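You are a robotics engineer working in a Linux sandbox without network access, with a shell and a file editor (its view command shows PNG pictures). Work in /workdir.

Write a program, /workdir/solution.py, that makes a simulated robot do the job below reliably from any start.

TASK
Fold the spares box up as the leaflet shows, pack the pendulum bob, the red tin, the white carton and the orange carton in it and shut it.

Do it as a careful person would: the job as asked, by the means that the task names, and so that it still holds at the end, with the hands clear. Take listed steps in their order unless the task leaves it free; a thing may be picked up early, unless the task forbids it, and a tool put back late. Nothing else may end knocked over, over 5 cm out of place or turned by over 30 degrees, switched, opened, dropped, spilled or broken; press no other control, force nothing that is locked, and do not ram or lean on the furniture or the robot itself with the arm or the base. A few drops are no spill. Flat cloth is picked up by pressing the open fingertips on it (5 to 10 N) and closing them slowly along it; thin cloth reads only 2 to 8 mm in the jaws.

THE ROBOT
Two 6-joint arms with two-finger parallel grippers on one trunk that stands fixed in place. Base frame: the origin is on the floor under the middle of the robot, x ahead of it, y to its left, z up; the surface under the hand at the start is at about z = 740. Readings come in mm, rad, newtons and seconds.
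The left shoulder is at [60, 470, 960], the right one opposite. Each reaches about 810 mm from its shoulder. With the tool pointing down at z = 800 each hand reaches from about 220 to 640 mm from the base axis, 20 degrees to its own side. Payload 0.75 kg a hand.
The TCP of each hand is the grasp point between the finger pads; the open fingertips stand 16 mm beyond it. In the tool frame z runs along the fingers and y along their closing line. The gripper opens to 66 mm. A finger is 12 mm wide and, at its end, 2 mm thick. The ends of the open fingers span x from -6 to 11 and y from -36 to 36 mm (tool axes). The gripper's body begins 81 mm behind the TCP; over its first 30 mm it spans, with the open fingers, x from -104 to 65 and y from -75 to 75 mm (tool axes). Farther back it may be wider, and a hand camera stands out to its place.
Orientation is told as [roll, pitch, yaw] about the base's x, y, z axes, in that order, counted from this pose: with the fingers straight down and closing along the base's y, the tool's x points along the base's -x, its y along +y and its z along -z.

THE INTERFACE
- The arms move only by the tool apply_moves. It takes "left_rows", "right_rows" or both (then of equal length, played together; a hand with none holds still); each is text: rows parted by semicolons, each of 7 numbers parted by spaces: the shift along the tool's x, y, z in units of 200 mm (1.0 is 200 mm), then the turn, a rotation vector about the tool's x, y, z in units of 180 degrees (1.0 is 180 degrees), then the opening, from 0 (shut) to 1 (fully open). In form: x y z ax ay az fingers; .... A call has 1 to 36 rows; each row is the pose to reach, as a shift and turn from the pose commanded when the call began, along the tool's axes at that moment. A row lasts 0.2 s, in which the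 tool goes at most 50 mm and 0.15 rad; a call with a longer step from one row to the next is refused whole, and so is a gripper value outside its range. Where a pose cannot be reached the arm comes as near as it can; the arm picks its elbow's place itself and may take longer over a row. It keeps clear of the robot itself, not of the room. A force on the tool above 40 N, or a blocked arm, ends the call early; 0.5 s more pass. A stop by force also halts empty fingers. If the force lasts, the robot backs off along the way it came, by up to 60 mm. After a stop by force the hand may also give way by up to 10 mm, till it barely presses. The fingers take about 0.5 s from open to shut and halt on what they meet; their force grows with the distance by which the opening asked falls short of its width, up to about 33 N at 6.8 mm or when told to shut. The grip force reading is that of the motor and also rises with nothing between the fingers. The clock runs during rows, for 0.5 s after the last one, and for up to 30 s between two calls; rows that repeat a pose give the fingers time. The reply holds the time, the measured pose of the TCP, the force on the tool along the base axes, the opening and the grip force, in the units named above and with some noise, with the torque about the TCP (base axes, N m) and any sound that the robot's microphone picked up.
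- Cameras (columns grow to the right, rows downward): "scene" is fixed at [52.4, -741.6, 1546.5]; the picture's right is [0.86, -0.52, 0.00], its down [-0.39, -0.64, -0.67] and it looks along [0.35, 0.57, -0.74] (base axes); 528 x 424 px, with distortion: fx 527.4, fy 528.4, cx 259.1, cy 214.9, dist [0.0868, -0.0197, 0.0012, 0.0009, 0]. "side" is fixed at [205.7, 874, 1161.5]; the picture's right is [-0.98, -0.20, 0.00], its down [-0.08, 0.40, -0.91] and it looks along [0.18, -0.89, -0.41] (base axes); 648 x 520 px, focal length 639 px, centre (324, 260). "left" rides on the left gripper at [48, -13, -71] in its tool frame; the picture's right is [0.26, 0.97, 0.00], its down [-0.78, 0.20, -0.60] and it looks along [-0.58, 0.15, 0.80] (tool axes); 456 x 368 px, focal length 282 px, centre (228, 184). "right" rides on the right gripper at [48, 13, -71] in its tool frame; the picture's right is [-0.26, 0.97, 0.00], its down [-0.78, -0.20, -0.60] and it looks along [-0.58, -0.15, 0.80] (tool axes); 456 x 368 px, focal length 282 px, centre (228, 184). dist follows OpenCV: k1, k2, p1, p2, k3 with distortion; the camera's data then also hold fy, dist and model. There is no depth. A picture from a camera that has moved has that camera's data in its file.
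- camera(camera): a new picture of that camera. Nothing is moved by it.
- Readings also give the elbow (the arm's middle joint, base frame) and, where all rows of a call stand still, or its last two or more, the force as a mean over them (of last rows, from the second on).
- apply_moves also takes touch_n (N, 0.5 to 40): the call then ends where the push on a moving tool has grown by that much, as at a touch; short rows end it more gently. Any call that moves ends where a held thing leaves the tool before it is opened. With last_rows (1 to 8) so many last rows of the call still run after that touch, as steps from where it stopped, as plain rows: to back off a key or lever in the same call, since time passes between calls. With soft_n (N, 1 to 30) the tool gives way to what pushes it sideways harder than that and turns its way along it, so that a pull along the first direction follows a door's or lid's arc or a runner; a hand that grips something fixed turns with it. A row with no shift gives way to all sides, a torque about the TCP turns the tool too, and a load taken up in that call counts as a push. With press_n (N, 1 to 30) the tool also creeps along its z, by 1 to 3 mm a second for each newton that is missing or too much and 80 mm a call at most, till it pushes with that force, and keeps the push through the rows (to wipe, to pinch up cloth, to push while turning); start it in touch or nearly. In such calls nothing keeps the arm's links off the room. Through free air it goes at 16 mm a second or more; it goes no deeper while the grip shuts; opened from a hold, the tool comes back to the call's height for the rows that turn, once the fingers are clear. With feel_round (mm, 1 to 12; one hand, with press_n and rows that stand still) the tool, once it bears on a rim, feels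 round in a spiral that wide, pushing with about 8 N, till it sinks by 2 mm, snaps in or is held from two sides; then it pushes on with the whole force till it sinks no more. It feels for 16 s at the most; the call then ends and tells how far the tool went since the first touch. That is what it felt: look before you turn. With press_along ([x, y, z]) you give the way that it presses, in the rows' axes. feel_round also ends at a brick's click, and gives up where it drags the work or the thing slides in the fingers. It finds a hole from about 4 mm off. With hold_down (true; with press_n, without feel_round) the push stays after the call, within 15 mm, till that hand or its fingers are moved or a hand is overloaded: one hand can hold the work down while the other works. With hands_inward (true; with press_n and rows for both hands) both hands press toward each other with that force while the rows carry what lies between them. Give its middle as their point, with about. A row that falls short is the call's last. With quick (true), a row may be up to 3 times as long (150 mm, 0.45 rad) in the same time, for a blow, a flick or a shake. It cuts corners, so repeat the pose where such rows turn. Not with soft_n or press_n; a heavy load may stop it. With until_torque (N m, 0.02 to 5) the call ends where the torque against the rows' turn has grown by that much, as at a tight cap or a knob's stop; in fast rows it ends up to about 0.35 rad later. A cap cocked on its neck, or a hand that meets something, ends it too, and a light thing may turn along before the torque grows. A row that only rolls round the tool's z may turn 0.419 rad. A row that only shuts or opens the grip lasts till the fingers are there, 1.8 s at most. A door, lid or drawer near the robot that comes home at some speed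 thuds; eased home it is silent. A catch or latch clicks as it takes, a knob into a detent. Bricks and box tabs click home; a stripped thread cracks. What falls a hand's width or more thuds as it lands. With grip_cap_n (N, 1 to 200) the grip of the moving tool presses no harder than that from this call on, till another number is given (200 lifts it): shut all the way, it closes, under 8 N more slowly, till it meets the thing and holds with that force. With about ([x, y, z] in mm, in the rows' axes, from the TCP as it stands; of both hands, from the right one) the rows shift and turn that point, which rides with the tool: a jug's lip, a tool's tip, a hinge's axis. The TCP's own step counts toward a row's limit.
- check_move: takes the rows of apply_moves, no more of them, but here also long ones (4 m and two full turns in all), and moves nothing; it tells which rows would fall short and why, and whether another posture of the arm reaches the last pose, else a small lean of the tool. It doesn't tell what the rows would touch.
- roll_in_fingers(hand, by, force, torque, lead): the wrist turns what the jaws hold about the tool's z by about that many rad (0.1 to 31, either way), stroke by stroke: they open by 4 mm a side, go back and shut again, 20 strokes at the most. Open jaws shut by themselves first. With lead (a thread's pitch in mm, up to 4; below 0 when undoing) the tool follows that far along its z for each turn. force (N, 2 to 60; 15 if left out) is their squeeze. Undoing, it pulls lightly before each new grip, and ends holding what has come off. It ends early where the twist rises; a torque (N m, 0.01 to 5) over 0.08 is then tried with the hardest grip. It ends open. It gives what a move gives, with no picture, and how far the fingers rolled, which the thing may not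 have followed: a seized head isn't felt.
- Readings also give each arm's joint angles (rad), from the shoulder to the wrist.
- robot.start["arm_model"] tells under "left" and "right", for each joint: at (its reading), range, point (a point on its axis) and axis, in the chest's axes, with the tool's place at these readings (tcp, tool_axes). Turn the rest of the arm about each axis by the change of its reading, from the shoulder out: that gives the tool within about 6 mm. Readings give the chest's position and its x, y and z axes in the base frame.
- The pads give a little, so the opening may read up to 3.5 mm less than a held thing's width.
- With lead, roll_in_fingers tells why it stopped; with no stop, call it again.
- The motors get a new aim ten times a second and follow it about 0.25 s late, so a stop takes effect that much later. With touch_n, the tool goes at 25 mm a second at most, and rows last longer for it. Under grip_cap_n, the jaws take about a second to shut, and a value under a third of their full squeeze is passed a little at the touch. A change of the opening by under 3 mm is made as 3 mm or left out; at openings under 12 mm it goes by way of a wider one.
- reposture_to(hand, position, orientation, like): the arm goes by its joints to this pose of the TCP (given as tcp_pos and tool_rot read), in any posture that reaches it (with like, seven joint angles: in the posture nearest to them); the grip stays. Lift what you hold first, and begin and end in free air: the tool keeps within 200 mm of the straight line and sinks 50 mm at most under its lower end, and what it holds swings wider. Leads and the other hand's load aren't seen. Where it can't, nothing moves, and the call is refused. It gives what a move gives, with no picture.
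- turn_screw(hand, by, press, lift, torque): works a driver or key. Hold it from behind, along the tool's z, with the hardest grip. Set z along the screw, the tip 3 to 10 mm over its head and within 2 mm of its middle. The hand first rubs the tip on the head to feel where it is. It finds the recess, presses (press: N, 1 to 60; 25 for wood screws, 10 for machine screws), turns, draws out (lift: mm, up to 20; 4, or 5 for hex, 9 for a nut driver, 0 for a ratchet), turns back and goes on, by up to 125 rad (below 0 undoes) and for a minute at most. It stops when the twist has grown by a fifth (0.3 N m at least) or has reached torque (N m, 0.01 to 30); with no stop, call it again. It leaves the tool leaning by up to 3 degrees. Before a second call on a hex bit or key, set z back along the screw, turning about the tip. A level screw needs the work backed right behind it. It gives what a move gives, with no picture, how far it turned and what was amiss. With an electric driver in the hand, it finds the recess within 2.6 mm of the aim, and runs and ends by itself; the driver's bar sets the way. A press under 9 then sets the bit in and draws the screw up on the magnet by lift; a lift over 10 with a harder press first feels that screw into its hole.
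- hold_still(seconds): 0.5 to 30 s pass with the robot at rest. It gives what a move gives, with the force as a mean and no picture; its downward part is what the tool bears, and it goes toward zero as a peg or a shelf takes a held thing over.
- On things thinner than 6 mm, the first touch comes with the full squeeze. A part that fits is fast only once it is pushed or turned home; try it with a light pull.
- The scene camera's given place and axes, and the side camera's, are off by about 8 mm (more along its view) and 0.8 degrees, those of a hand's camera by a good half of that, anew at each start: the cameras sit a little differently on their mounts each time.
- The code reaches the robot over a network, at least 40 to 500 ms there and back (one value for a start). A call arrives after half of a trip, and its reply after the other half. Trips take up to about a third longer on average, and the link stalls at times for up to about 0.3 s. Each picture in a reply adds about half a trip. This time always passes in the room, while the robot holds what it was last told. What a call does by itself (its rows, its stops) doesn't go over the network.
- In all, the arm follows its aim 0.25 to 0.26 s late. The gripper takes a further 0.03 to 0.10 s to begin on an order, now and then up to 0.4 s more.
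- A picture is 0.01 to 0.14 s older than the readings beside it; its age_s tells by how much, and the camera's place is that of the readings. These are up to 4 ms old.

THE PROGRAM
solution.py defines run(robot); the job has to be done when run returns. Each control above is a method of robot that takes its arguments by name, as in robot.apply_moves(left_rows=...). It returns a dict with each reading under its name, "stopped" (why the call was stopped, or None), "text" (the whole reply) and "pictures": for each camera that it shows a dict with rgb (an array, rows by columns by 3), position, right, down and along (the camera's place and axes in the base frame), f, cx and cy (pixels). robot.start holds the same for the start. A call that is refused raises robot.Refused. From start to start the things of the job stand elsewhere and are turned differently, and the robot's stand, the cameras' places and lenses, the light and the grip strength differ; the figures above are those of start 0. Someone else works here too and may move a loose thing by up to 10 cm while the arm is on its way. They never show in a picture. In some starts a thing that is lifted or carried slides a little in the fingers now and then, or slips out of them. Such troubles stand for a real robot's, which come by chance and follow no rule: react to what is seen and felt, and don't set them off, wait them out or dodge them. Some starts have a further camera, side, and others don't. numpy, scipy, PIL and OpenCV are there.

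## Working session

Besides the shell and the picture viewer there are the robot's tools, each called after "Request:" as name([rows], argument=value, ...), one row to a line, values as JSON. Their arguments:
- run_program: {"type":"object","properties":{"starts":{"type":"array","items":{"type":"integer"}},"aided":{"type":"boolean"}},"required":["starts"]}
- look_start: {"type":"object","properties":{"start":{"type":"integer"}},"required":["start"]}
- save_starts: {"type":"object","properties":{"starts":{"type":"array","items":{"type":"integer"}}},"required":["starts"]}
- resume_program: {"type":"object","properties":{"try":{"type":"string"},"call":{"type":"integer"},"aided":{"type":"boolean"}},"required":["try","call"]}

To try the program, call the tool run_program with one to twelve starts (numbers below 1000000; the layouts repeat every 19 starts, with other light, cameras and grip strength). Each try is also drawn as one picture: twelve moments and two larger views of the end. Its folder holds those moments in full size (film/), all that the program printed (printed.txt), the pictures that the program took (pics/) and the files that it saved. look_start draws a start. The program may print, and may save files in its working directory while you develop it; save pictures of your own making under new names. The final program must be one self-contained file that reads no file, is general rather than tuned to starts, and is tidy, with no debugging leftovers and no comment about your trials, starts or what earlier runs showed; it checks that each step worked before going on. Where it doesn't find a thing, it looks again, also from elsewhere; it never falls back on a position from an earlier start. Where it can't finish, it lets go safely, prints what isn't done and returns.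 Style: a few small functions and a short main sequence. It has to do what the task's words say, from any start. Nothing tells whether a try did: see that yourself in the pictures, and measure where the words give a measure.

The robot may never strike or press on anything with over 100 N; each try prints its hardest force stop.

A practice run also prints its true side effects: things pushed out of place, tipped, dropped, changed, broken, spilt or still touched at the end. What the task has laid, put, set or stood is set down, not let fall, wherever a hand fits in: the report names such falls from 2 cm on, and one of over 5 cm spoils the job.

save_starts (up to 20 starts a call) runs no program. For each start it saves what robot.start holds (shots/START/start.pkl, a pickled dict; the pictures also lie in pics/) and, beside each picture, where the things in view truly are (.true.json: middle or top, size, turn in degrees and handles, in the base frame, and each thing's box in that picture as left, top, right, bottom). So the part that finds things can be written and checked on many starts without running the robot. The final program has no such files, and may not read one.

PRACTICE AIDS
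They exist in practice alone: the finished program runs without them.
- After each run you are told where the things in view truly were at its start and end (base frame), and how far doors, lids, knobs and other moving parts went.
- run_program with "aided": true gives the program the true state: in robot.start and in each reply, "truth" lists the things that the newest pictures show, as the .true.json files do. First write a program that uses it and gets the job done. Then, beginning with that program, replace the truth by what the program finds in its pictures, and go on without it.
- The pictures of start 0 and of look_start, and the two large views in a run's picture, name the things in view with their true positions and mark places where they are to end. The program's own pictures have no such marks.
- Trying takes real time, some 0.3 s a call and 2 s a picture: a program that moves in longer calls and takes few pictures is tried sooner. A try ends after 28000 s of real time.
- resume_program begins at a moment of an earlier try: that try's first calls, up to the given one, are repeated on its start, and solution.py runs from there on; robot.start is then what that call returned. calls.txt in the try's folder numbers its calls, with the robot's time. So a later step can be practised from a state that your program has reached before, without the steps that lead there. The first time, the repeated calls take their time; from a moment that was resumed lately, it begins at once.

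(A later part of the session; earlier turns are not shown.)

```bash
cd /workdir; cat sight.py look.py
```

```text
from core import *
from scipy.optimize import least_squares

CARD = 3.0
MAT, NEUTRAL, BROWN = -0.5, 0.0, 0.39
SIDE = [(86.5, -83.3), (136, -83.3), (136, 83.3), (86.5, 83.3)]
EAR = [(88.5, 83.3), (134.3, 83.3), (134.3, 122), (124.5, 142), (88.5, 142)]
WING = [(82, -293), (124, -278), (124, -190), (116, -172), (107, -159), (95, -148.5), (82, -143)]


def mirrored(outline, u=-1, v=1):
    return [(a * u, b * v) for a, b in outline]


def whole(half):
    return half + mirrored(half)[::-1]


Panel = namedtuple("Panel", "parent crease axis outline")
PANELS = {
    "base": Panel(None, (0, 0), X, whole([(86.5, -86.5), (86.5, 86.5)])),
    "left side": Panel("base", (86.5, 0), -Y, SIDE),
    "right side": Panel("base", (-86.5, 0), Y, mirrored(SIDE)),
    "left front ear": Panel("left side", (0, 83.3), X, EAR),
    "right front ear": Panel("right side", (0, 83.3), X, mirrored(EAR)),
    "left back ear": Panel("left side", (0, -83.3), -X, mirrored(EAR, 1, -0.995)),
    "right back ear": Panel("right side", (0, -83.3), -X, mirrored(EAR, -1, -0.995)),
    "front wall": Panel("base", (0, 86.5), X, whole([(86, 86.5), (86, 135.5)])),
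    "wall top": Panel("front wall", (0, 135.5), X, whole([(83.5, 135.5), (83.5, 142.3)])),
    "inner wall": Panel("wall top", (0, 142.3), X, whole([(83.5, 142.3), (80.5, 189.5), (64, 189.5), (62, 193), (33, 193), (31, 189.5)])),
    "back wall": Panel("base", (0, -86.5), -X, whole([(85, -135.7), (85, -86.5)])),
    "lid": Panel("back wall", (0, -135.7), -X, whole([(82.5, -299.7), (82.5, -135.7)])),
    "left lid wing": Panel("lid", (82, 0), -Y, WING),
    "right lid wing": Panel("lid", (-82, 0), Y, mirrored(WING)),
    "lid flap": Panel("lid", (0, -299.7), -X, whole([(66, -341), (78, -299.7)])),
}
CREASES = list(PANELS)[1:]


class Box:
    """The spares box: where its base lies, and how many degrees each crease is folded."""

    def __init__(self, T, angles=()):
        self.T, self.angles = T, {**dict.fromkeys(CREASES, 0.0), **dict(angles)}

    def frames(self):
        found = {"base": self.T}
        for name in CREASES:
            panel = PANELS[name]
            found[name] = found[panel.parent] @ about(vec(*panel.crease, CARD / 2), turn(panel.axis, self.angles[name]))
        return found

    def at(self, *point):
        return put(self.T, point)

    def along(self, *direction):
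        return self.T[:3, :3] @ vec(*direction)


def rim(outline, step=4):
    """Points round an outline, and the way it runs at each."""
    corners = np.array([(*corner, 0) for corner in outline], float)
    points, ways = [], []
    for a, b in zip(corners, np.roll(corners, -1, 0)):
        count = int(np.linalg.norm(b - a) / step) + 1
        points += [a + (b - a) * t for t in (np.arange(count) + 0.5) / count]
        ways += [unit(b - a)] * count
    return np.array(points), np.array(ways)


RIMS = {name: rim(panel.outline) for name, panel in PANELS.items()}


def cast_of(rgb):
    """The gains that take a camera's colour cast out, judged by the blue mat."""
    logs = np.log(cv2.GaussianBlur(rgb.astype(np.float32), (0, 0), 1.5) + 4)
    red, green = logs[..., 0] - logs[..., 2], logs[..., 1] - logs[..., 2]
    blue = (red < -0.08) & (green < 0) & (rgb.max(2) > 60)
    blue &= abs(red - np.median(red[blue])) < 0.12
    return np.exp(vec(MAT - np.median(red[blue]), 0.7 * MAT - np.median(green[blue]), 0)).astype(np.float32)


class View:
    """A picture, and the place it was taken from."""

    def __init__(self, picture, gains, arm=None):
        self.picture, self.arm, self.q = picture, arm, arm.q if arm else None
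        self.T = arm.eye(self.q) if arm else camera_frame(picture)
        self.rgb = cv2.GaussianBlur(picture["rgb"].astype(np.float32), (0, 0), 0.7) * gains
        self.warmth = np.log((self.rgb[..., 0] + 4) / (self.rgb[..., 2] + 4)) * (self.rgb.max(2) > 25)

    def project(self, points):
        """Pixels of points; not a number for those far out of view."""
        local = put(inv(self.T), points)
        x, y = np.moveaxis(local[..., :2] / np.where(local[..., 2:] > 15, local[..., 2:], np.nan), -1, 0)
        k1, k2, p1, p2, k3 = self.picture.get("dist", np.zeros(5))
        r = np.where(x * x + y * y < (1.5 if k1 else 30), x * x + y * y, np.nan)
        bulge = 1 + r * (k1 + r * (k2 + r * k3))
        x, y = x * bulge + 2 * p1 * x * y + p2 * (r + 2 * x * x), y * bulge + 2 * p2 * x * y + p1 * (r + 2 * y * y)
        c = self.picture
        return np.stack([x * c["f"] + c["cx"], y * c.get("fy", c["f"]) + c["cy"]], -1)


def sample(image, pixels):
    at = np.nan_to_num(pixels - 0.5, nan=-9).astype(np.float32)
    return cv2.remap(image, at[..., 0], at[..., 1], cv2.INTER_LINEAR, borderValue=(np.nan,) * 3)


def grid(low, high, step, z):
    x, y = np.meshgrid(np.arange(low[0], high[0], step), np.arange(low[1], high[1], step))
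    return np.stack([x, y, np.full_like(x, z)], -1).astype(float)


def search_box(views, angles=(), step=4.0):
    """Lay the outline of what is still flat over the pictures of the table at every turn; give the best place and its score."""
    table = grid((-150, -1050), (1000, 550), step, TABLE + CARD)
    warmth = [np.nan_to_num(sample(view.warmth, view.project(table))) for view in views]
    seen = sum((abs(w - BROWN) < 0.17).astype(np.float32) - (w < MAT / 2) for w in warmth)
    best, half = (-np.inf, None), int(370 / step)
    for yaw in np.arange(-75, 76, 3):
        shape = np.zeros((2 * half + 1,) * 2, np.uint8)
        for panel in PANELS.values():
            cv2.fillPoly(shape, [np.int32(np.round(np.array(panel.outline) @ turn(Z, yaw)[:2, :2].T / step + half))], 1)
        shape = 2.0 * shape - cv2.dilate(shape, np.ones((13, 13)))
        _, score, _, (column, row) = cv2.minMaxLoc(cv2.filter2D(seen, -1, shape.astype(np.float32), borderType=cv2.BORDER_CONSTANT))
        best = max(best, (score * step**2, frame(table[row, column] - CARD * Z, turn(Z, yaw))), key=lambda pair: pair[0])
    return Box(best[1], angles), best[0]


def silhouette(view, box):
    """Points of the box that should stand out against the background: their panels, places and outward ways in the picture."""
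    covered, found = np.zeros(view.warmth.shape, np.float32), []
    for name, T in box.frames().items():
        points, ways = RIMS[name]
        lower = 1.8 if T[2, 2] > 0.99 else 0.5
        faces = put(T, [points + lower * Z, points + CARD * Z])
        pixels = view.project(faces)
        run = view.project(faces[0] + ways @ T[:3, :3].T) - pixels[0]
        length = np.linalg.norm(run, axis=1)
        good = np.isfinite(pixels.sum((0, 2)) + length)
        if good.any():
            cv2.fillConvexPoly(covered, cv2.convexHull(np.int32((pixels[:, good].reshape(-1, 2) - 0.5) * 8)), 1, shift=3)
        good &= length > 0.25
        for sign in (1, -1):
            out = sign * run[good, ::-1] * (1, -1) / length[good, None]
            upper = ((pixels[1] - pixels[0])[good] * out).sum(1) > 0
            found.append((np.full(len(out), name), np.where(upper[:, None], faces[1, good], faces[0, good]), out))
    names, points, out = map(np.concatenate, zip(*found))
    if not len(names):
        return names, points, out
    free = (sample(covered, view.project(points)[:, None] + vec(2, 4, 6)[:, None] * out[:, None]) < 0.5).all(1)
    return names[free], points[free], out[free]


def edge_offsets(view, pixels, out, reach):
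    """How far out from each pixel the card gives way to the mat; not a number where it doesn't."""
    steps = np.arange(-reach - 3, reach + 3.1, 0.5)
    line = pixels[:, None] + steps[:, None] * out[:, None]
    warmth, excess = np.nan_to_num(sample(view.warmth, line)), sample(view.rgb[..., 0] - view.rgb[..., 2], line)
    crossing = (warmth[:, :-12] > 0.15) & (warmth[:, 12:] < -0.2)
    score = crossing * (warmth[:, 5:-7] - warmth[:, 7:-5]) * np.exp(-0.5 * (steps[6:-6] / reach) ** 2)
    first = score.argmax(1)
    window = np.take_along_axis(excess, first[:, None] + np.arange(13), 1)
    card, mat = window[:, 1:3].mean(1, keepdims=True), window[:, -3:-1].mean(1, keepdims=True)
    offsets = steps[first + 2] - 0.25 + 0.5 * np.clip((window[:, 2:11] - mat) / (card - mat + 1e-6), 0, 1).sum(1)
    return np.where(score.max(1) > 0.04, offsets, np.nan)


def edge_equations(view, box, reach):
    """The measured offsets of the silhouette, and how they depend on the box's pose and creases."""
    names, points, out = silhouette(view, box)
    if not len(names):
        return np.zeros((0, 6 + len(CREASES))), np.zeros(0), names
    pixels, frames = view.project(points), box.frames()
    slope = np.stack([((view.project(points + 0.1 * axis) - pixels) * out).sum(1) * 10 for axis in np.eye(3)], 1)
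    local = slope @ box.T[:3, :3]
    J = np.hstack([local, np.cross(put(inv(box.T), points), local), np.zeros((len(points), len(CREASES)))])
    for name in set(names):
        mine = names == name
        while name != "base":
            panel, T = PANELS[name], frames[name]
            lever = points[mine] - put(T, (*panel.crease, CARD / 2))
            J[mine, 6 + CREASES.index(name)] = (np.cross(T[:3, :3] @ panel.axis, lever) * slope[mine]).sum(1)
            name = panel.parent
    return np.nan_to_num(J), edge_offsets(view, pixels, out, reach), names


Fit = namedtuple("Fit", "box spread matched")
FREE = vec(40, 40, 40, 0.1, 0.1, 0.1)
ON_TABLE = vec(15, 15, 0.7, 0.003, 0.003, 0.08)


def fit_box(views, box, doubt=ON_TABLE, loose=(), reaches=(20, 14, 9, 6, 4, 3)):
    """Fit the box to its outline in the views; loose names the creases in doubt, with degrees."""
    prior = np.r_[doubt, [dict(loose).get(name, 0.01) * DEG for name in CREASES]] ** -2.0
    x, fitted = np.zeros(len(prior)), box
    for reach in reaches:
        J, offsets, names = map(np.concatenate, zip(*[edge_equations(view, fitted, reach) for view in views]))
        r, step, blur = np.nan_to_num(offsets), np.zeros(len(x)), max(0.6, reach / 5)
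        for widen in (4, 2, 1, 1, 1):
            weight = np.isfinite(offsets) / (1 + ((r - J @ step) / (blur * widen)) ** 2) / (3 * blur) ** 2
            H = J.T @ (J * weight[:, None]) + np.diag(prior)
            step = np.linalg.solve(H, J.T @ (weight * r) - prior * x)
        x += step
        fitted = Box(box.T @ twist(x), {name: box.angles[name] + x[6 + k] / DEG for k, name in enumerate(CREASES)})
    return Fit(fitted, np.linalg.inv(H), Counter(names[abs(offsets - J @ step) < 1.2]))


ARM_DOUBT = np.r_[vec(2, 0.5, 0.5, 3, 3, 3) * DEG, 8, 8, 4, vec(0.4, 0.4) * DEG, 4, 4, 4, vec(0.4, 0.4, 0.4) * DEG]


def calibrate(sightings):
    """Find each arm's errors from sightings of the flat blank, in groups between which it has been moved; give its last place."""
    arms = list(dict.fromkeys(view.arm for group in sightings for view, _ in group))
    floor = np.diag(vec(0.6, 0.6, 0.6, 0.002, 0.002, 0.002) ** 2)
    terms = [(k, view, inv(fit.box.T) @ view.T, np.linalg.cholesky(np.linalg.inv(fit.spread[:6, :6] + floor)).T)
             for k, group in enumerate(sightings) for view, fit in group]
    starts = [level(group[-1][1].box.T) for group in sightings]

    def unpack(x):
        errors, shifts = np.split(x, [17 * len(arms)])
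        places = [T @ twist([100 * a, 100 * b, 0, 0, 0, c]) for T, (a, b, c) in zip(starts, shifts.reshape(-1, 3))]
        return dict(zip(arms, errors.reshape(-1, 17) * ARM_DOUBT)), places

    def misses(x):
        errors, places = unpack(x)
        return np.concatenate([x] + [weight @ untwist(seen @ inv(view.arm.eye(view.q, errors[view.arm])) @ places[k])
                                     for k, view, seen, weight in terms])

    x = np.r_[np.concatenate([arm.errors / ARM_DOUBT for arm in arms]), np.zeros(3 * len(starts))]
    best = least_squares(misses, x, loss="soft_l1", f_scale=2, max_nfev=20)
    errors, places = unpack(best.x)
    for arm in arms:
        arm.errors = errors[arm]
    return Box(places[-1]), np.sqrt(np.mean(best.fun[len(x):].reshape(-1, 6) ** 2, 1))


def level(T):
    """The same place, laid flat on the table."""
    return frame((*T[:2, 3], TABLE), turn(Z, np.arctan2(T[1, 0], T[0, 0]) / DEG))
from sight import *

REST = {"left": vec(340, 260, 930), "right": vec(340, -400, 930)}
SURVEY = [(-70, 10, -20), (-60, -10, 25), (-25, 30, 0), (-10, -15, -30), (10, -15, 30), (25, 30, 0), (60, -10, -25), (70, 10, 20)]


class Eyes:
    """The cameras, each with its colour cast taken out."""

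    def __init__(self, rig):
        self.rig = rig
        self.gains = {name: cast_of(picture["rgb"]) for name, picture in rig.robot.start["pictures"].items()}

    def view(self, name):
        arm = getattr(self.rig, name, None)
        return View(self.rig.robot.camera(camera=name)["pictures"][name], self.gains[name], arm)

    def look(self, arm, target, R, distance=310):
        """A view of target with the tool turned to R, from as near to that distance as the arm can get."""
        wish = target - R @ (arm.mount[:3, 2] * distance + arm.mount[:3, 3])
        wish = np.clip(wish, (280, -999, TABLE + 130), (470, 999, 999))
        for retreat in np.arange(0, 0.8, 0.08):
            spot = Spot(frame(wish + retreat * (REST[arm.side] - wish), R), arm.grip)
            if arm.reaches(spot):
                arm.travel(spot)
                return self.view(arm.side)
        return None


def bearing(arm, point):
    return np.arctan2(*(point - arm.points[1])[1::-1]) / DEG


def survey(eyes, arm, box):
    """Sightings of the flat blank from many turns of the wrist."""
    target, found = box.at(0, 20 if arm.side == "left" else -40, 0), []
    for yaw, pitch, roll in SURVEY:
        R = turn(Z, bearing(arm, target) + yaw) @ turn(Y, pitch) @ turn(X, roll) @ aimed(Y)
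        view = eyes.look(arm, target, R)
        if view:
            fit = fit_box([view], search_box([view])[0], FREE)
            print(arm.side, yaw, pitch, roll, view.T[:3, 3].round(), view.q.round(1), sum(fit.matched.values()), (untwist(inv(box.T) @ fit.box.T) * vec(1, 1, 1, 57, 57, 57)).round(1))
            if sum(fit.matched.values()) > 100:
                found.append((view, fit))
    rest(arm)
    return found


def rest(arm):
    arm.travel(Spot(frame(REST[arm.side], aimed(Y)), arm.grip))
```

```bash
cd /workdir; cat work.py
```

```text
from look import *
from itertools import product

LIFTS = {"inner wall": (0, 142.3, 47.2), "left side": (86.5, -30, 49.5), "right side": (-86.5, -30, 49.5), "left lid wing": (82, -235, 42),
         "right lid wing": (-82, -235, 42), "lid flap": (0, -299.7, 41.3)}
WIDEST = GAP + 1.6
note = lambda *a, **k: None


def lean(toward, degrees):
    """The way that fingers point when they lean by so much from straight down, their tips toward a direction."""
    return unit(toward) * np.sin(degrees * DEG) - Z * np.cos(degrees * DEG)


def cos_sin(degrees):
    return np.cos(degrees * DEG), np.sin(degrees * DEG)


class Straddle:
    """A hand astride a crease: the heel finger pins the flat card inside it, the other one works the panel outside."""

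    def __init__(self, arm, box, name):
        *place, self.length = LIFTS[name]
        out = np.cross(Z, PANELS[name].axis)
        self.arm, self.name, self.out = arm, name, box.along(*out)
        self.H = box.T @ frame((*place, 0), np.column_stack([out, np.cross(Z, out), Z]))
        twists = {}
        for self.heel in (1, -1):
            postures = [arm.posture(self.spot(10, tilt, 60).T) for tilt in (-4, 25)]
            twists[self.heel] = max(9 if q is None else abs(q[5]) for q in postures)
        self.heel = min(twists, key=twists.get)

    def axes(self, tilt):
        return aimed(-self.heel * self.out, lean(self.out, tilt))

    def spot(self, inside, tilt, width, squeeze=0, height=CARD, press=0, pull=0):
        push = -Z * press * np.interp(tilt, (20, 45), (1, 0.7)) - self.out * pull
        spot = hand(put(self.H, (-inside, 0, height)), self.axes(tilt), max(width - 1.6, 0) / GAP, self.heel, push)
        return spot._replace(grip=max(spot.grip - squeeze / GAP, 0))

    def edge(self, inside, angle):
        """How far the panel's edge is from the heel, and at what tilt."""
        c, s = cos_sin(angle)
        x, z = inside + self.length * c + 1.5 * s, self.length * s - 1.5 * c - 1.5
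        return np.hypot(x, z), np.arctan2(z, x) / DEG

    def set_down(self, inside, tilt, width):
        self.arm.travel(self.spot(inside, tilt, width, height=75))
        return self.arm.move(*[self.spot(inside, tilt, width, 0, *down) for down in ((12, 0), (CARD, 0), (CARD, 14))], step=14)

    def let_go(self, inside, tilt):
        width, grip = self.arm.read("grip_width") + 1.6, self.arm.grip
        up = self.spot(inside + 4, tilt, WIDEST, height=9)
        self.arm.move(self.spot(inside, tilt, width)._replace(grip=grip), self.spot(inside, tilt, width, height=6)._replace(grip=grip),
                      up, up, step=8)
        note(self, "open")
        self.arm.move(up._replace(T=frame(Z * 55) @ up.T @ frame(-Z * 25)), free=True)


def pinch_up(fingers, angles=(5, 11, 18, 26, 35, 45), pull=2, last=7):
    """Pinch a flat panel between its edge and the heel, and roll the hand over the heel."""
    arm, length = fingers.arm, fingers.length
    first = min(WIDEST - length - 4, 16)
    fingers.set_down(first, -4, first + length + 4)
    note(fingers, "press")
    arm.move(*[fingers.spot(first + (last - first) * t, -4 + 1.5 * t, length + (first + 4) * (1 - t) + last * t, 4 * t, press=18, pull=pull * t)
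               for t in np.linspace(0.2, 1, 5)])
    note(fingers, "pinch")
    for angle in angles:
        tighter = arm.read("grasp_force") < 11.5 and arm.read("grip_width") + 1.6 > length + 1
        width, tilt = fingers.edge(last, angle)
        arm.move(fingers.spot(last, tilt, width, press=18, pull=pull)._replace(grip=arm.grip - tighter * 3.1 / GAP))
        note(fingers, angle)
        if arm.read("grasp_force") < 2:
            break
    fingers.let_go(last, tilt)


def bend_on(fingers, angle, goal):
    """Bend on a panel that already stands up: the fingers carry its edge till it is steep enough to slide, and then shut on it."""
    arm, length = fingers.arm, fingers.length
    inside = min(WIDEST - 6 - length * np.cos(angle * DEG), length + 7)
    inside = inside if inside > length + 3 else min(inside, length - 10)
    fingers.set_down(inside, -2, min(WIDEST, inside + length * np.cos(angle * DEG) + 12))
    note(fingers, "press")
    overlap, way, tilt = length * np.sin(angle * DEG) - 1, [], -2
    for bend in np.arange(angle, goal + 1, 5):
        (reach, rise), (c, s) = fingers.edge(inside, bend), cos_sin(bend)
        sliding = bend - tilt > 35
        if sliding:
            lever = np.interp(bend, (50, 110), (0, 24))
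            tilt = min(45, max(tilt if bend < 110 else 0, np.arctan2(lever * s - 1.5 * c - 1.5, inside + lever * c + 1.5 * s) / DEG))
        else:
            tilt = rise - np.arcsin(min(overlap / reach, 1)) / DEG
        width = reach * np.cos((rise - tilt) * DEG)
        if tilt > 47 or width < 1:
            break
        if bend > 90 + tilt:
            width = (inside * s + 1.5 + 1.5 * c) / np.sin((bend - tilt) * DEG) if bend < 165 else inside + 24 * c
        way.append(fingers.spot(inside, tilt, width, 1 if sliding else 4, press=17, pull=3))
    arm.move(way[0], way[0], step=1.5)
    note(fingers, "pinch")
    for k in range(1, len(way), 7):
        arm.move(*way[k:k + 7], spin=7.5)
        note(fingers, k)
    fingers.let_go(inside, min(tilt, 45))


class Pin:
    """A hand that pins the base with its fingertips, leaning back out of the other one's way."""

    def __init__(self, arm, box, place, back, slant, press=16):
        back = box.along(*back, 0)
        R = aimed(np.cross(Z, back), lean(-back, slant))
        self.arm, self.at, self.press = arm, box.at(*place, 0), press
        self.R = min((R, R @ turn(Z, 180)), key=lambda axes: -axes[2, 0])
        self.height = CARD + 5 * np.sin(slant * DEG)
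        arm.travel(self.lifted(95))
        arm.move(self.lifted(10), self.lifted(0), self.against(np.zeros(3)), step=20)

    def lifted(self, height):
        return hand(self.at + Z * (self.height + height), self.R, 0.3)

    def against(self, force):
        """The Spot that takes most of a force which the other hand puts on the blank."""
        return hand(self.at + Z * self.height, self.R, 0.3, 0, -0.7 * force * (1, 1, 0) - Z * self.press)

    def bear(self, arm, way, **options):
        """Let the other arm work along a way, and push back meanwhile."""
        return arm.rig.move({arm: way, self.arm: [self.against(spot.load[:3]) for spot in way]}, **options)

    def leave(self):
        self.arm.move(self.lifted(0), self.lifted(15), self.lifted(110), step=20, free=True)


def sweep(fingers, pin, angle, goal, hold=0):
    """Push a raised panel over with the outer finger while the other hand holds the blank."""
    arm, length = fingers.arm, fingers.length

    def spot(bend, clear=0, lift=0, push=1):
        c, s = cos_sin(bend)
        lever = np.interp(bend, (angle, 100), (length, length - 12))
        x, z = (length if bend < 90 else lever) * c + 1.5 * s, max(length * s - 13, 2) if bend < 90 else lever * s + 1.5 - 1.5 * c
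        force = push * fingers.H[:3, :3] @ vec(-6.5 * (s if bend > 90 else 1), 0, 6.5 * min(c, 0))
        return hand(put(fingers.H, (x + clear, 0, z + lift)), fingers.axes(0), 0.5, -fingers.heel, force)
    arm.travel(spot(angle, 7, 80, 0))
    arm.move(spot(angle, 7, 0, 0), spot(angle, 0, 0, 0), step=14)
    way = [spot(bend) for bend in np.linspace(angle, goal, 21)]
    for k in range(0, 21, 7):
        pin.bear(arm, way[k:k + 7])
        note(fingers, k)
    for _ in range(hold):
        arm.rig.robot.hold_still(seconds=30)
        note(fingers, "held")
    pin.bear(arm, [spot(bend, push=0) for bend in np.linspace(goal, 60, 8)])
    arm.move(spot(60, 5, 60, 0), free=True)


def swing(arm, pin, box, name, point, goal, back):
    """Swing a standing panel round with the shut fingers, which bear on a point of its upper edge."""
    start = box.angles[name]

    def spot(bend, clear=0, lift=0, push=0):
        T = Box(box.T, {**box.angles, name: bend}).frames()[name]
        top = put(T, (*point, 1.5 - 10 - clear))
        return hand(top + R[:, 2] * 18 + Z * lift, R, 0, 0, T[:3, 2] * push)
    for R in leanings(arm, put(box.frames()[name], (*point, 0))):
        way = [spot(bend, push=1.5) for bend in np.linspace(start, goal, int(goal - start) // 7 + 3)]
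        if arm.reaches(spot(start, 16, 60), spot(start, 16), *way[::3], way[-1], spot(back, 0, 70)):
            break
    arm.travel(spot(start, 12, 60))
    arm.move(spot(start, 12), spot(start), step=20)
    pin.bear(arm, way)
    note(name, "bent")
    pin.bear(arm, [spot(bend) for bend in np.linspace(goal, back, 5)])
    arm.move(spot(back, 2, 30), spot(back, 2, 70), free=True)


def fold_ear(arm, pin, box, name):
    """Take an ear loosely between the fingers and twist it round, far enough for it to spring back square."""
    u, v = np.sign(PANELS[name].outline[0])
    hinge = box.at(88 * u, 83.3 * v, 24)

    def spot(bend, width, lift=0):
        c, s = cos_sin(bend)
        R = aimed(sign * box.along(u * c, v * s, 0), lean((hinge - arm.points[1]) * (1, 1, 0), slant))
        return hand(hinge + box.along(-42 * u * s, 42 * v * c, lift), R, width / GAP)
    start = box.angles[name]
    for slant, sign in product(range(0, 30, 5), (1, -1)):
        way = [spot(bend, 8) for bend in np.linspace(start, 160, 24)]
        if arm.reaches(spot(start, 26, 65), *way):
            break
    arm.travel(spot(start, 26, 65))
    arm.move(spot(start, 26), spot(start, 8), spot(start, 8), step=14)
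    for k in (0, 8, 16):
        pin.bear(arm, way[k:k + 8], spin=7.5)
        note(name, f"bent {slant}")
    pin.bear(arm, [spot(bend, 8) for bend in np.linspace(150, 82, 11)] + [spot(82, 24)] * 2, spin=7.5)
    arm.move(spot(82, 24, 65), free=True)


def true_side(arm, pin, box, name):
    swing(arm, pin, box, name, (np.sign(PANELS[name].crease[0]) * 134, 45), 94, 78)


def leanings(arm, point):
    """Turns of the tool that lean ever more, to reach ever farther toward a point."""
    out = (point - arm.points[1]) * (1, 1, 0)
    return [aimed(turn(Z, yaw) @ out, lean(toward, slant))
            for slant in range(0, 46, 9) for toward in (out, -X) for yaw in (90, 120, 60, 150, 30, 180, 0)]


class Front:
    """A hand at the front wall, its fingers closing across it."""

    def __init__(self, arm, box, trial=((88, 85), 1, 36, 28, 15)):
        self.arm, self.box, twists = arm, box, {}
        for self.outer in (1, -1):
            q = arm.posture(self.spot(*trial).T)
            twists[self.outer] = 9 if q is None else abs(q[5])
        self.outer = min(twists, key=twists.get)

    def spot(self, place, finger, width, slant, aside, push=(0, 0)):
        v = self.box.along(0, 1, 0)
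        R = aimed(self.outer * v, turn(v, -aside) @ lean(-v, slant))
        return hand(self.box.at(0, *place), R, max(width - 1.6, 0) / GAP, finger * self.outer, self.box.along(0, *push))


def raise_front(arm, pin, box):
    """Scoop the front up by its raised edge and stand it up."""
    spot = Front(arm, box).spot

    def rising(bend, push=1):
        c, s = cos_sin(bend)
        push *= np.interp(bend, (15, 40, 90), (6, 4, 3))
        overlap = np.interp(bend, (5, 45), (8, 17))
        return spot((86.5 + 102 * c - overlap * np.interp(bend, (60, 90), (0.5, -0.1)), max(102 * s - overlap, 1)), 1, 36, 28, bend / 6, (-push, 0))
    arm.travel(spot((195, 70), 1, 36, 28, 0))
    arm.move(spot((195, 10), 1, 36, 28, 0), spot((195, 1), 1, 36, 28, 0), spot((195, 1), 1, 36, 28, 0, (0, -1)), step=14)
    pin.bear(arm, [spot((185, 1), 1, 36, 28, 0, (-2, -1)), rising(5)], step=4)
    note("front", "push")
    pin.bear(arm, [rising(bend) for bend in (5, 5.5, 6, 7, 8, 9, 10.5, 12, *range(14, 97, 2))])
    note("front", "up")
    pin.bear(arm, [rising(bend, 0) for bend in range(90, 45, -8)])
    arm.move(spot((160, 125), 1, 36, 28, 8), free=True)


def roll_front(arm, pin, box):
    """Stand the front wall up with the outer finger, roll the inner wall over the ears with the inner one and squeeze it home."""
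    front = Front(arm, box)
    spot = front.spot

    def rolling(bend, ahead=0):
        c, s = cos_sin(bend)
        v, z = vec(80, 53) + 36 * vec(-s, c) + 1.5 * vec(c, s)
        slant = np.interp(bend, (90, 130), (30, 0))
        return spot((v, z - ahead), -1, (88 - v) / cos_sin(slant)[0], slant, 15, (0, -6 * s))
    corner = 86.5 + 49 * cos_sin(box.angles["front wall"])[0]
    arm.travel(spot((corner + 16, 125), -1, 52, 35, 15))
    arm.move(spot((corner + 16, 66), -1, 52, 35, 15), step=14)
    for way in ((corner, 67), (90, 68)), ((75, 66), (62, 63)), ((46, 60), (46, 60)):
        pin.bear(arm, [spot(place, -1, 52, 35, 15, (-3, -1)) for place in way], step=4)
        note("front", way[-1])
    bend, ahead = 90, 0
    for _ in range(14):
        height = put(inv(box.T), tip_of(arm.pose, arm.read("grip_width") / GAP, -front.outer))[2]
        reached = 90 + np.arcsin(np.clip((54 - height) / 36, 0, 1)) / DEG
        if height < 24:
            break
        ahead = np.clip(ahead + (3 if reached < bend - 4 else -1), 0, 14)
        bend = reached + 12
        pin.bear(arm, [rolling(bend, ahead)], step=5, spin=3)
        note("roll", f"{reached:.0f} {ahead}")
    way = [spot((88, 20), 1, width, 0, 15, (0, -3)) for width in np.linspace(arm.grip * GAP, 0, 8)]
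    for k in range(0, 8, 2):
        arm.move(*way[k:k + 2])
        note("roll", "squeeze")


def crease_top(arm, box):
    """Clamp the inner wall and the wall's top flat, and bend them over the front wall's end."""
    front = Front(arm, box, ((130, 25), -1, 5, -40, 0))

    def spot(bend, inside, width, tilt, lift=0, press=0):
        c, s = cos_sin(bend)
        place = vec(86.5, 1.5 + lift) + (49 - inside) * vec(c, s) + 1.5 * vec(-s, c)
        return front.spot(place, -1, width, -tilt, 0, (0, -press))
    start = box.angles["front wall"]
    arm.travel(spot(start, 10, 62, 5, 75))
    arm.move(spot(start, 10, 62, 5, 8), spot(start, 10, 62, 5), step=14)
    note("top", "down")
    arm.move(*[spot(start - 5 * t, 10 - 3 * t, 62 - 50 * t, 5, 0, 2) for t in np.linspace(0, 1, 10)])
    note("top", "narrow")
    low = min(start - 10, 25)
    arm.move(*[spot(start - 5 + (low - start + 5) * t, 7 - 5 * t, 12 - 3 * t, 5 + 10 * t, 0, 4) for t in np.linspace(0, 1, 5)])
    note("top", "low")
    arm.move(*[spot(low, 1.5, 4.6, 15, 0, 4)._replace(grip=0)] * 4)
    note("top", "clamp")
    for tilt in (25, 35, 45):
        arm.move(spot(low, 1.5, 4.6, tilt, 0, 5)._replace(grip=0), spin=3)
        note("top", tilt)
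    arm.rig.robot.hold_still(seconds=20)
    note("top", "held")
    arm.move(spot(low + 5, 1.5, 4.6, 15)._replace(grip=0), spot(low + 5, 8, 30, 10, 5), spin=3)
    note("top", "open")
    arm.move(spot(low + 5, 8, 30, 10, 90), free=True)


class Hold:
    """A hand that holds the box by its front wall."""

    def __init__(self, arm, box, u=0, aside=20):
        v = box.along(0, 1, 0)
        self.arm, self.box, self.u = arm, box, u
        self.R = min((aimed(sign * v, turn(v, -aside) @ -Z) for sign in (1, -1)), key=lambda R: twist_of(arm, hand(box.at(u, 83, 12), R, 0.5)))
        arm.travel(self.spot(0.55, 85))
        arm.move(self.spot(0.55), self.spot(0.55), *[self.spot(0)] * 4, step=16)

    def spot(self, grip=0, lift=0, tilt=0, pivot=(0, 0, 0), push=(0, 0, 0)):
        spot = hand(self.box.at(self.u, 83, 12 + lift), self.R, grip, 0, self.box.along(*push))
        return spot._replace(T=about(self.box.at(*pivot), turn(self.box.along(1, 0, 0), tilt)) @ spot.T)

    def leave(self):
        self.arm.move(*[self.spot(0.55)] * 3, self.spot(0.55, 85), step=20, free=True)


def twist_of(arm, spot):
    q = arm.posture(spot.T)
    return 9 if q is None else abs(q[5])


def twist_wing(arm, box, name, goal=150, r=30, deep=14, slant=25, gap=0, hold=0, up=0):
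    """Take a wing by its outer corner and twist it round."""
    u = np.sign(PANELS[name].crease[0])

    def spot(bend, width, back=0):
        rise = np.interp(bend, (0, 160), (0, up))
        T = Box(box.T, {**box.angles, name: bend, "back wall": box.angles["back wall"] + rise, "lid": box.angles["lid"] + rise * 0.7}).frames()[name]
        pointing = T[:3, :3] @ vec(-u * np.sin(slant * DEG), np.cos(slant * DEG), 0)
        return hand(put(T, (u * (82 + r), -282 + deep, 1.5)) - back * pointing, aimed(sign * T[:3, 2], pointing), width / GAP)
    start = box.angles[name]
    for sign in (1, -1):
        way = [spot(bend, gap) for bend in np.linspace(start, goal, 24)]
        q = [arm.posture(s.T) for s in way[::4]]
        print(sign, [None if a is None else a.round(1).tolist() for a in q[::2]])
        if arm.reaches(spot(start, 36, 50), *way):
            break
    arm.travel(spot(start, 40, 50)._replace(T=frame(Z * 40) @ spot(start, 40, 50).T), spot(start, 40, 50))
    arm.move(spot(start, 40), *[spot(start, gap)] * 4, step=14)
    note(name, "grip")
    for k in range(0, 24, 4):
        arm.move(*way[k:k + 4], spin=7.5)
        note(name, f"bent")
    if hold:
        arm.rig.robot.hold_still(seconds=hold)
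    arm.move(*[spot(bend, gap) for bend in np.linspace(goal - 7, 88, 10)], *[spot(88, 24)] * 2, spin=7.5)
    note(name, "open")
    arm.move(spot(88, 24, 50), free=True)
    note(name, "off")


def tilt_flap(arm, box, goal=135, down=15, hold=0, slant=0):
    """Take the flap by its edge and tip it over."""
    name = "lid flap"

    def spot(bend, width, back=0):
        sink = np.interp(bend, (40, 130), (0, down))
        T = Box(box.T, {**box.angles, name: bend, "back wall": box.angles["back wall"] - 0.55 * sink, "lid": box.angles["lid"] - 0.45 * sink}).frames()[name]
        pointing = T[:3, :3] @ vec(*cos_sin(slant)[::-1], 0)
        return hand(put(T, (20, -324, 1.5)) - back * pointing, aimed(T[:3, 2], pointing), width / GAP)
    start = box.angles[name]
    way = [spot(bend, 0) for bend in np.linspace(start, goal, 20)]
    arm.travel(spot(start, 40, 50)._replace(T=frame(Z * 40) @ spot(start, 40, 50).T), spot(start, 40, 50))
    arm.move(spot(start, 40), *[spot(start, 0)] * 4, step=14)
    note(name, "grip")
    for k in range(0, 20, 4):
        arm.move(*way[k:k + 4], spin=7.5)
        note(name, f"bent")
    if hold:
        arm.rig.robot.hold_still(seconds=hold)
    arm.move(*[spot(bend, 0) for bend in np.linspace(goal - 7, 72, 10)], *[spot(72, 30)] * 2, spin=7.5)
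    note(name, "open")
    arm.move(spot(72, 30, 50), free=True)
    note(name, "off")


def clamp_flap(arm, box, hold=0):
    """Push the raised flap over between the open fingers and shut them on it and the lid."""
    name, T = "lid flap", box.frames()["lid"]

    def spot(v, width, push=0):
        return hand(put(T, (0, v, -2)), aimed(T[:3, 2], T[:3, 1]), width / GAP, -1, T[:3, 1] * push)
    arm.travel(spot(-345, 34)._replace(T=frame(Z * 50) @ spot(-345, 34).T), spot(-345, 34))
    for v, push in ((-310, 0), (-295, 4), (-280, 6), (-265, 5)):
        arm.move(spot(v, 34, push), step=5)
        note(name, v)
    for width in (24, 14, 0):
        arm.move(*[spot(-265, width)] * 3)
        note(name, width)
    if hold:
        arm.rig.robot.hold_still(seconds=hold)
    arm.move(spot(-265, 20), spot(-265, 40), spot(-275, 55), spot(-330, 55), step=10)
    note(name, "off")
```

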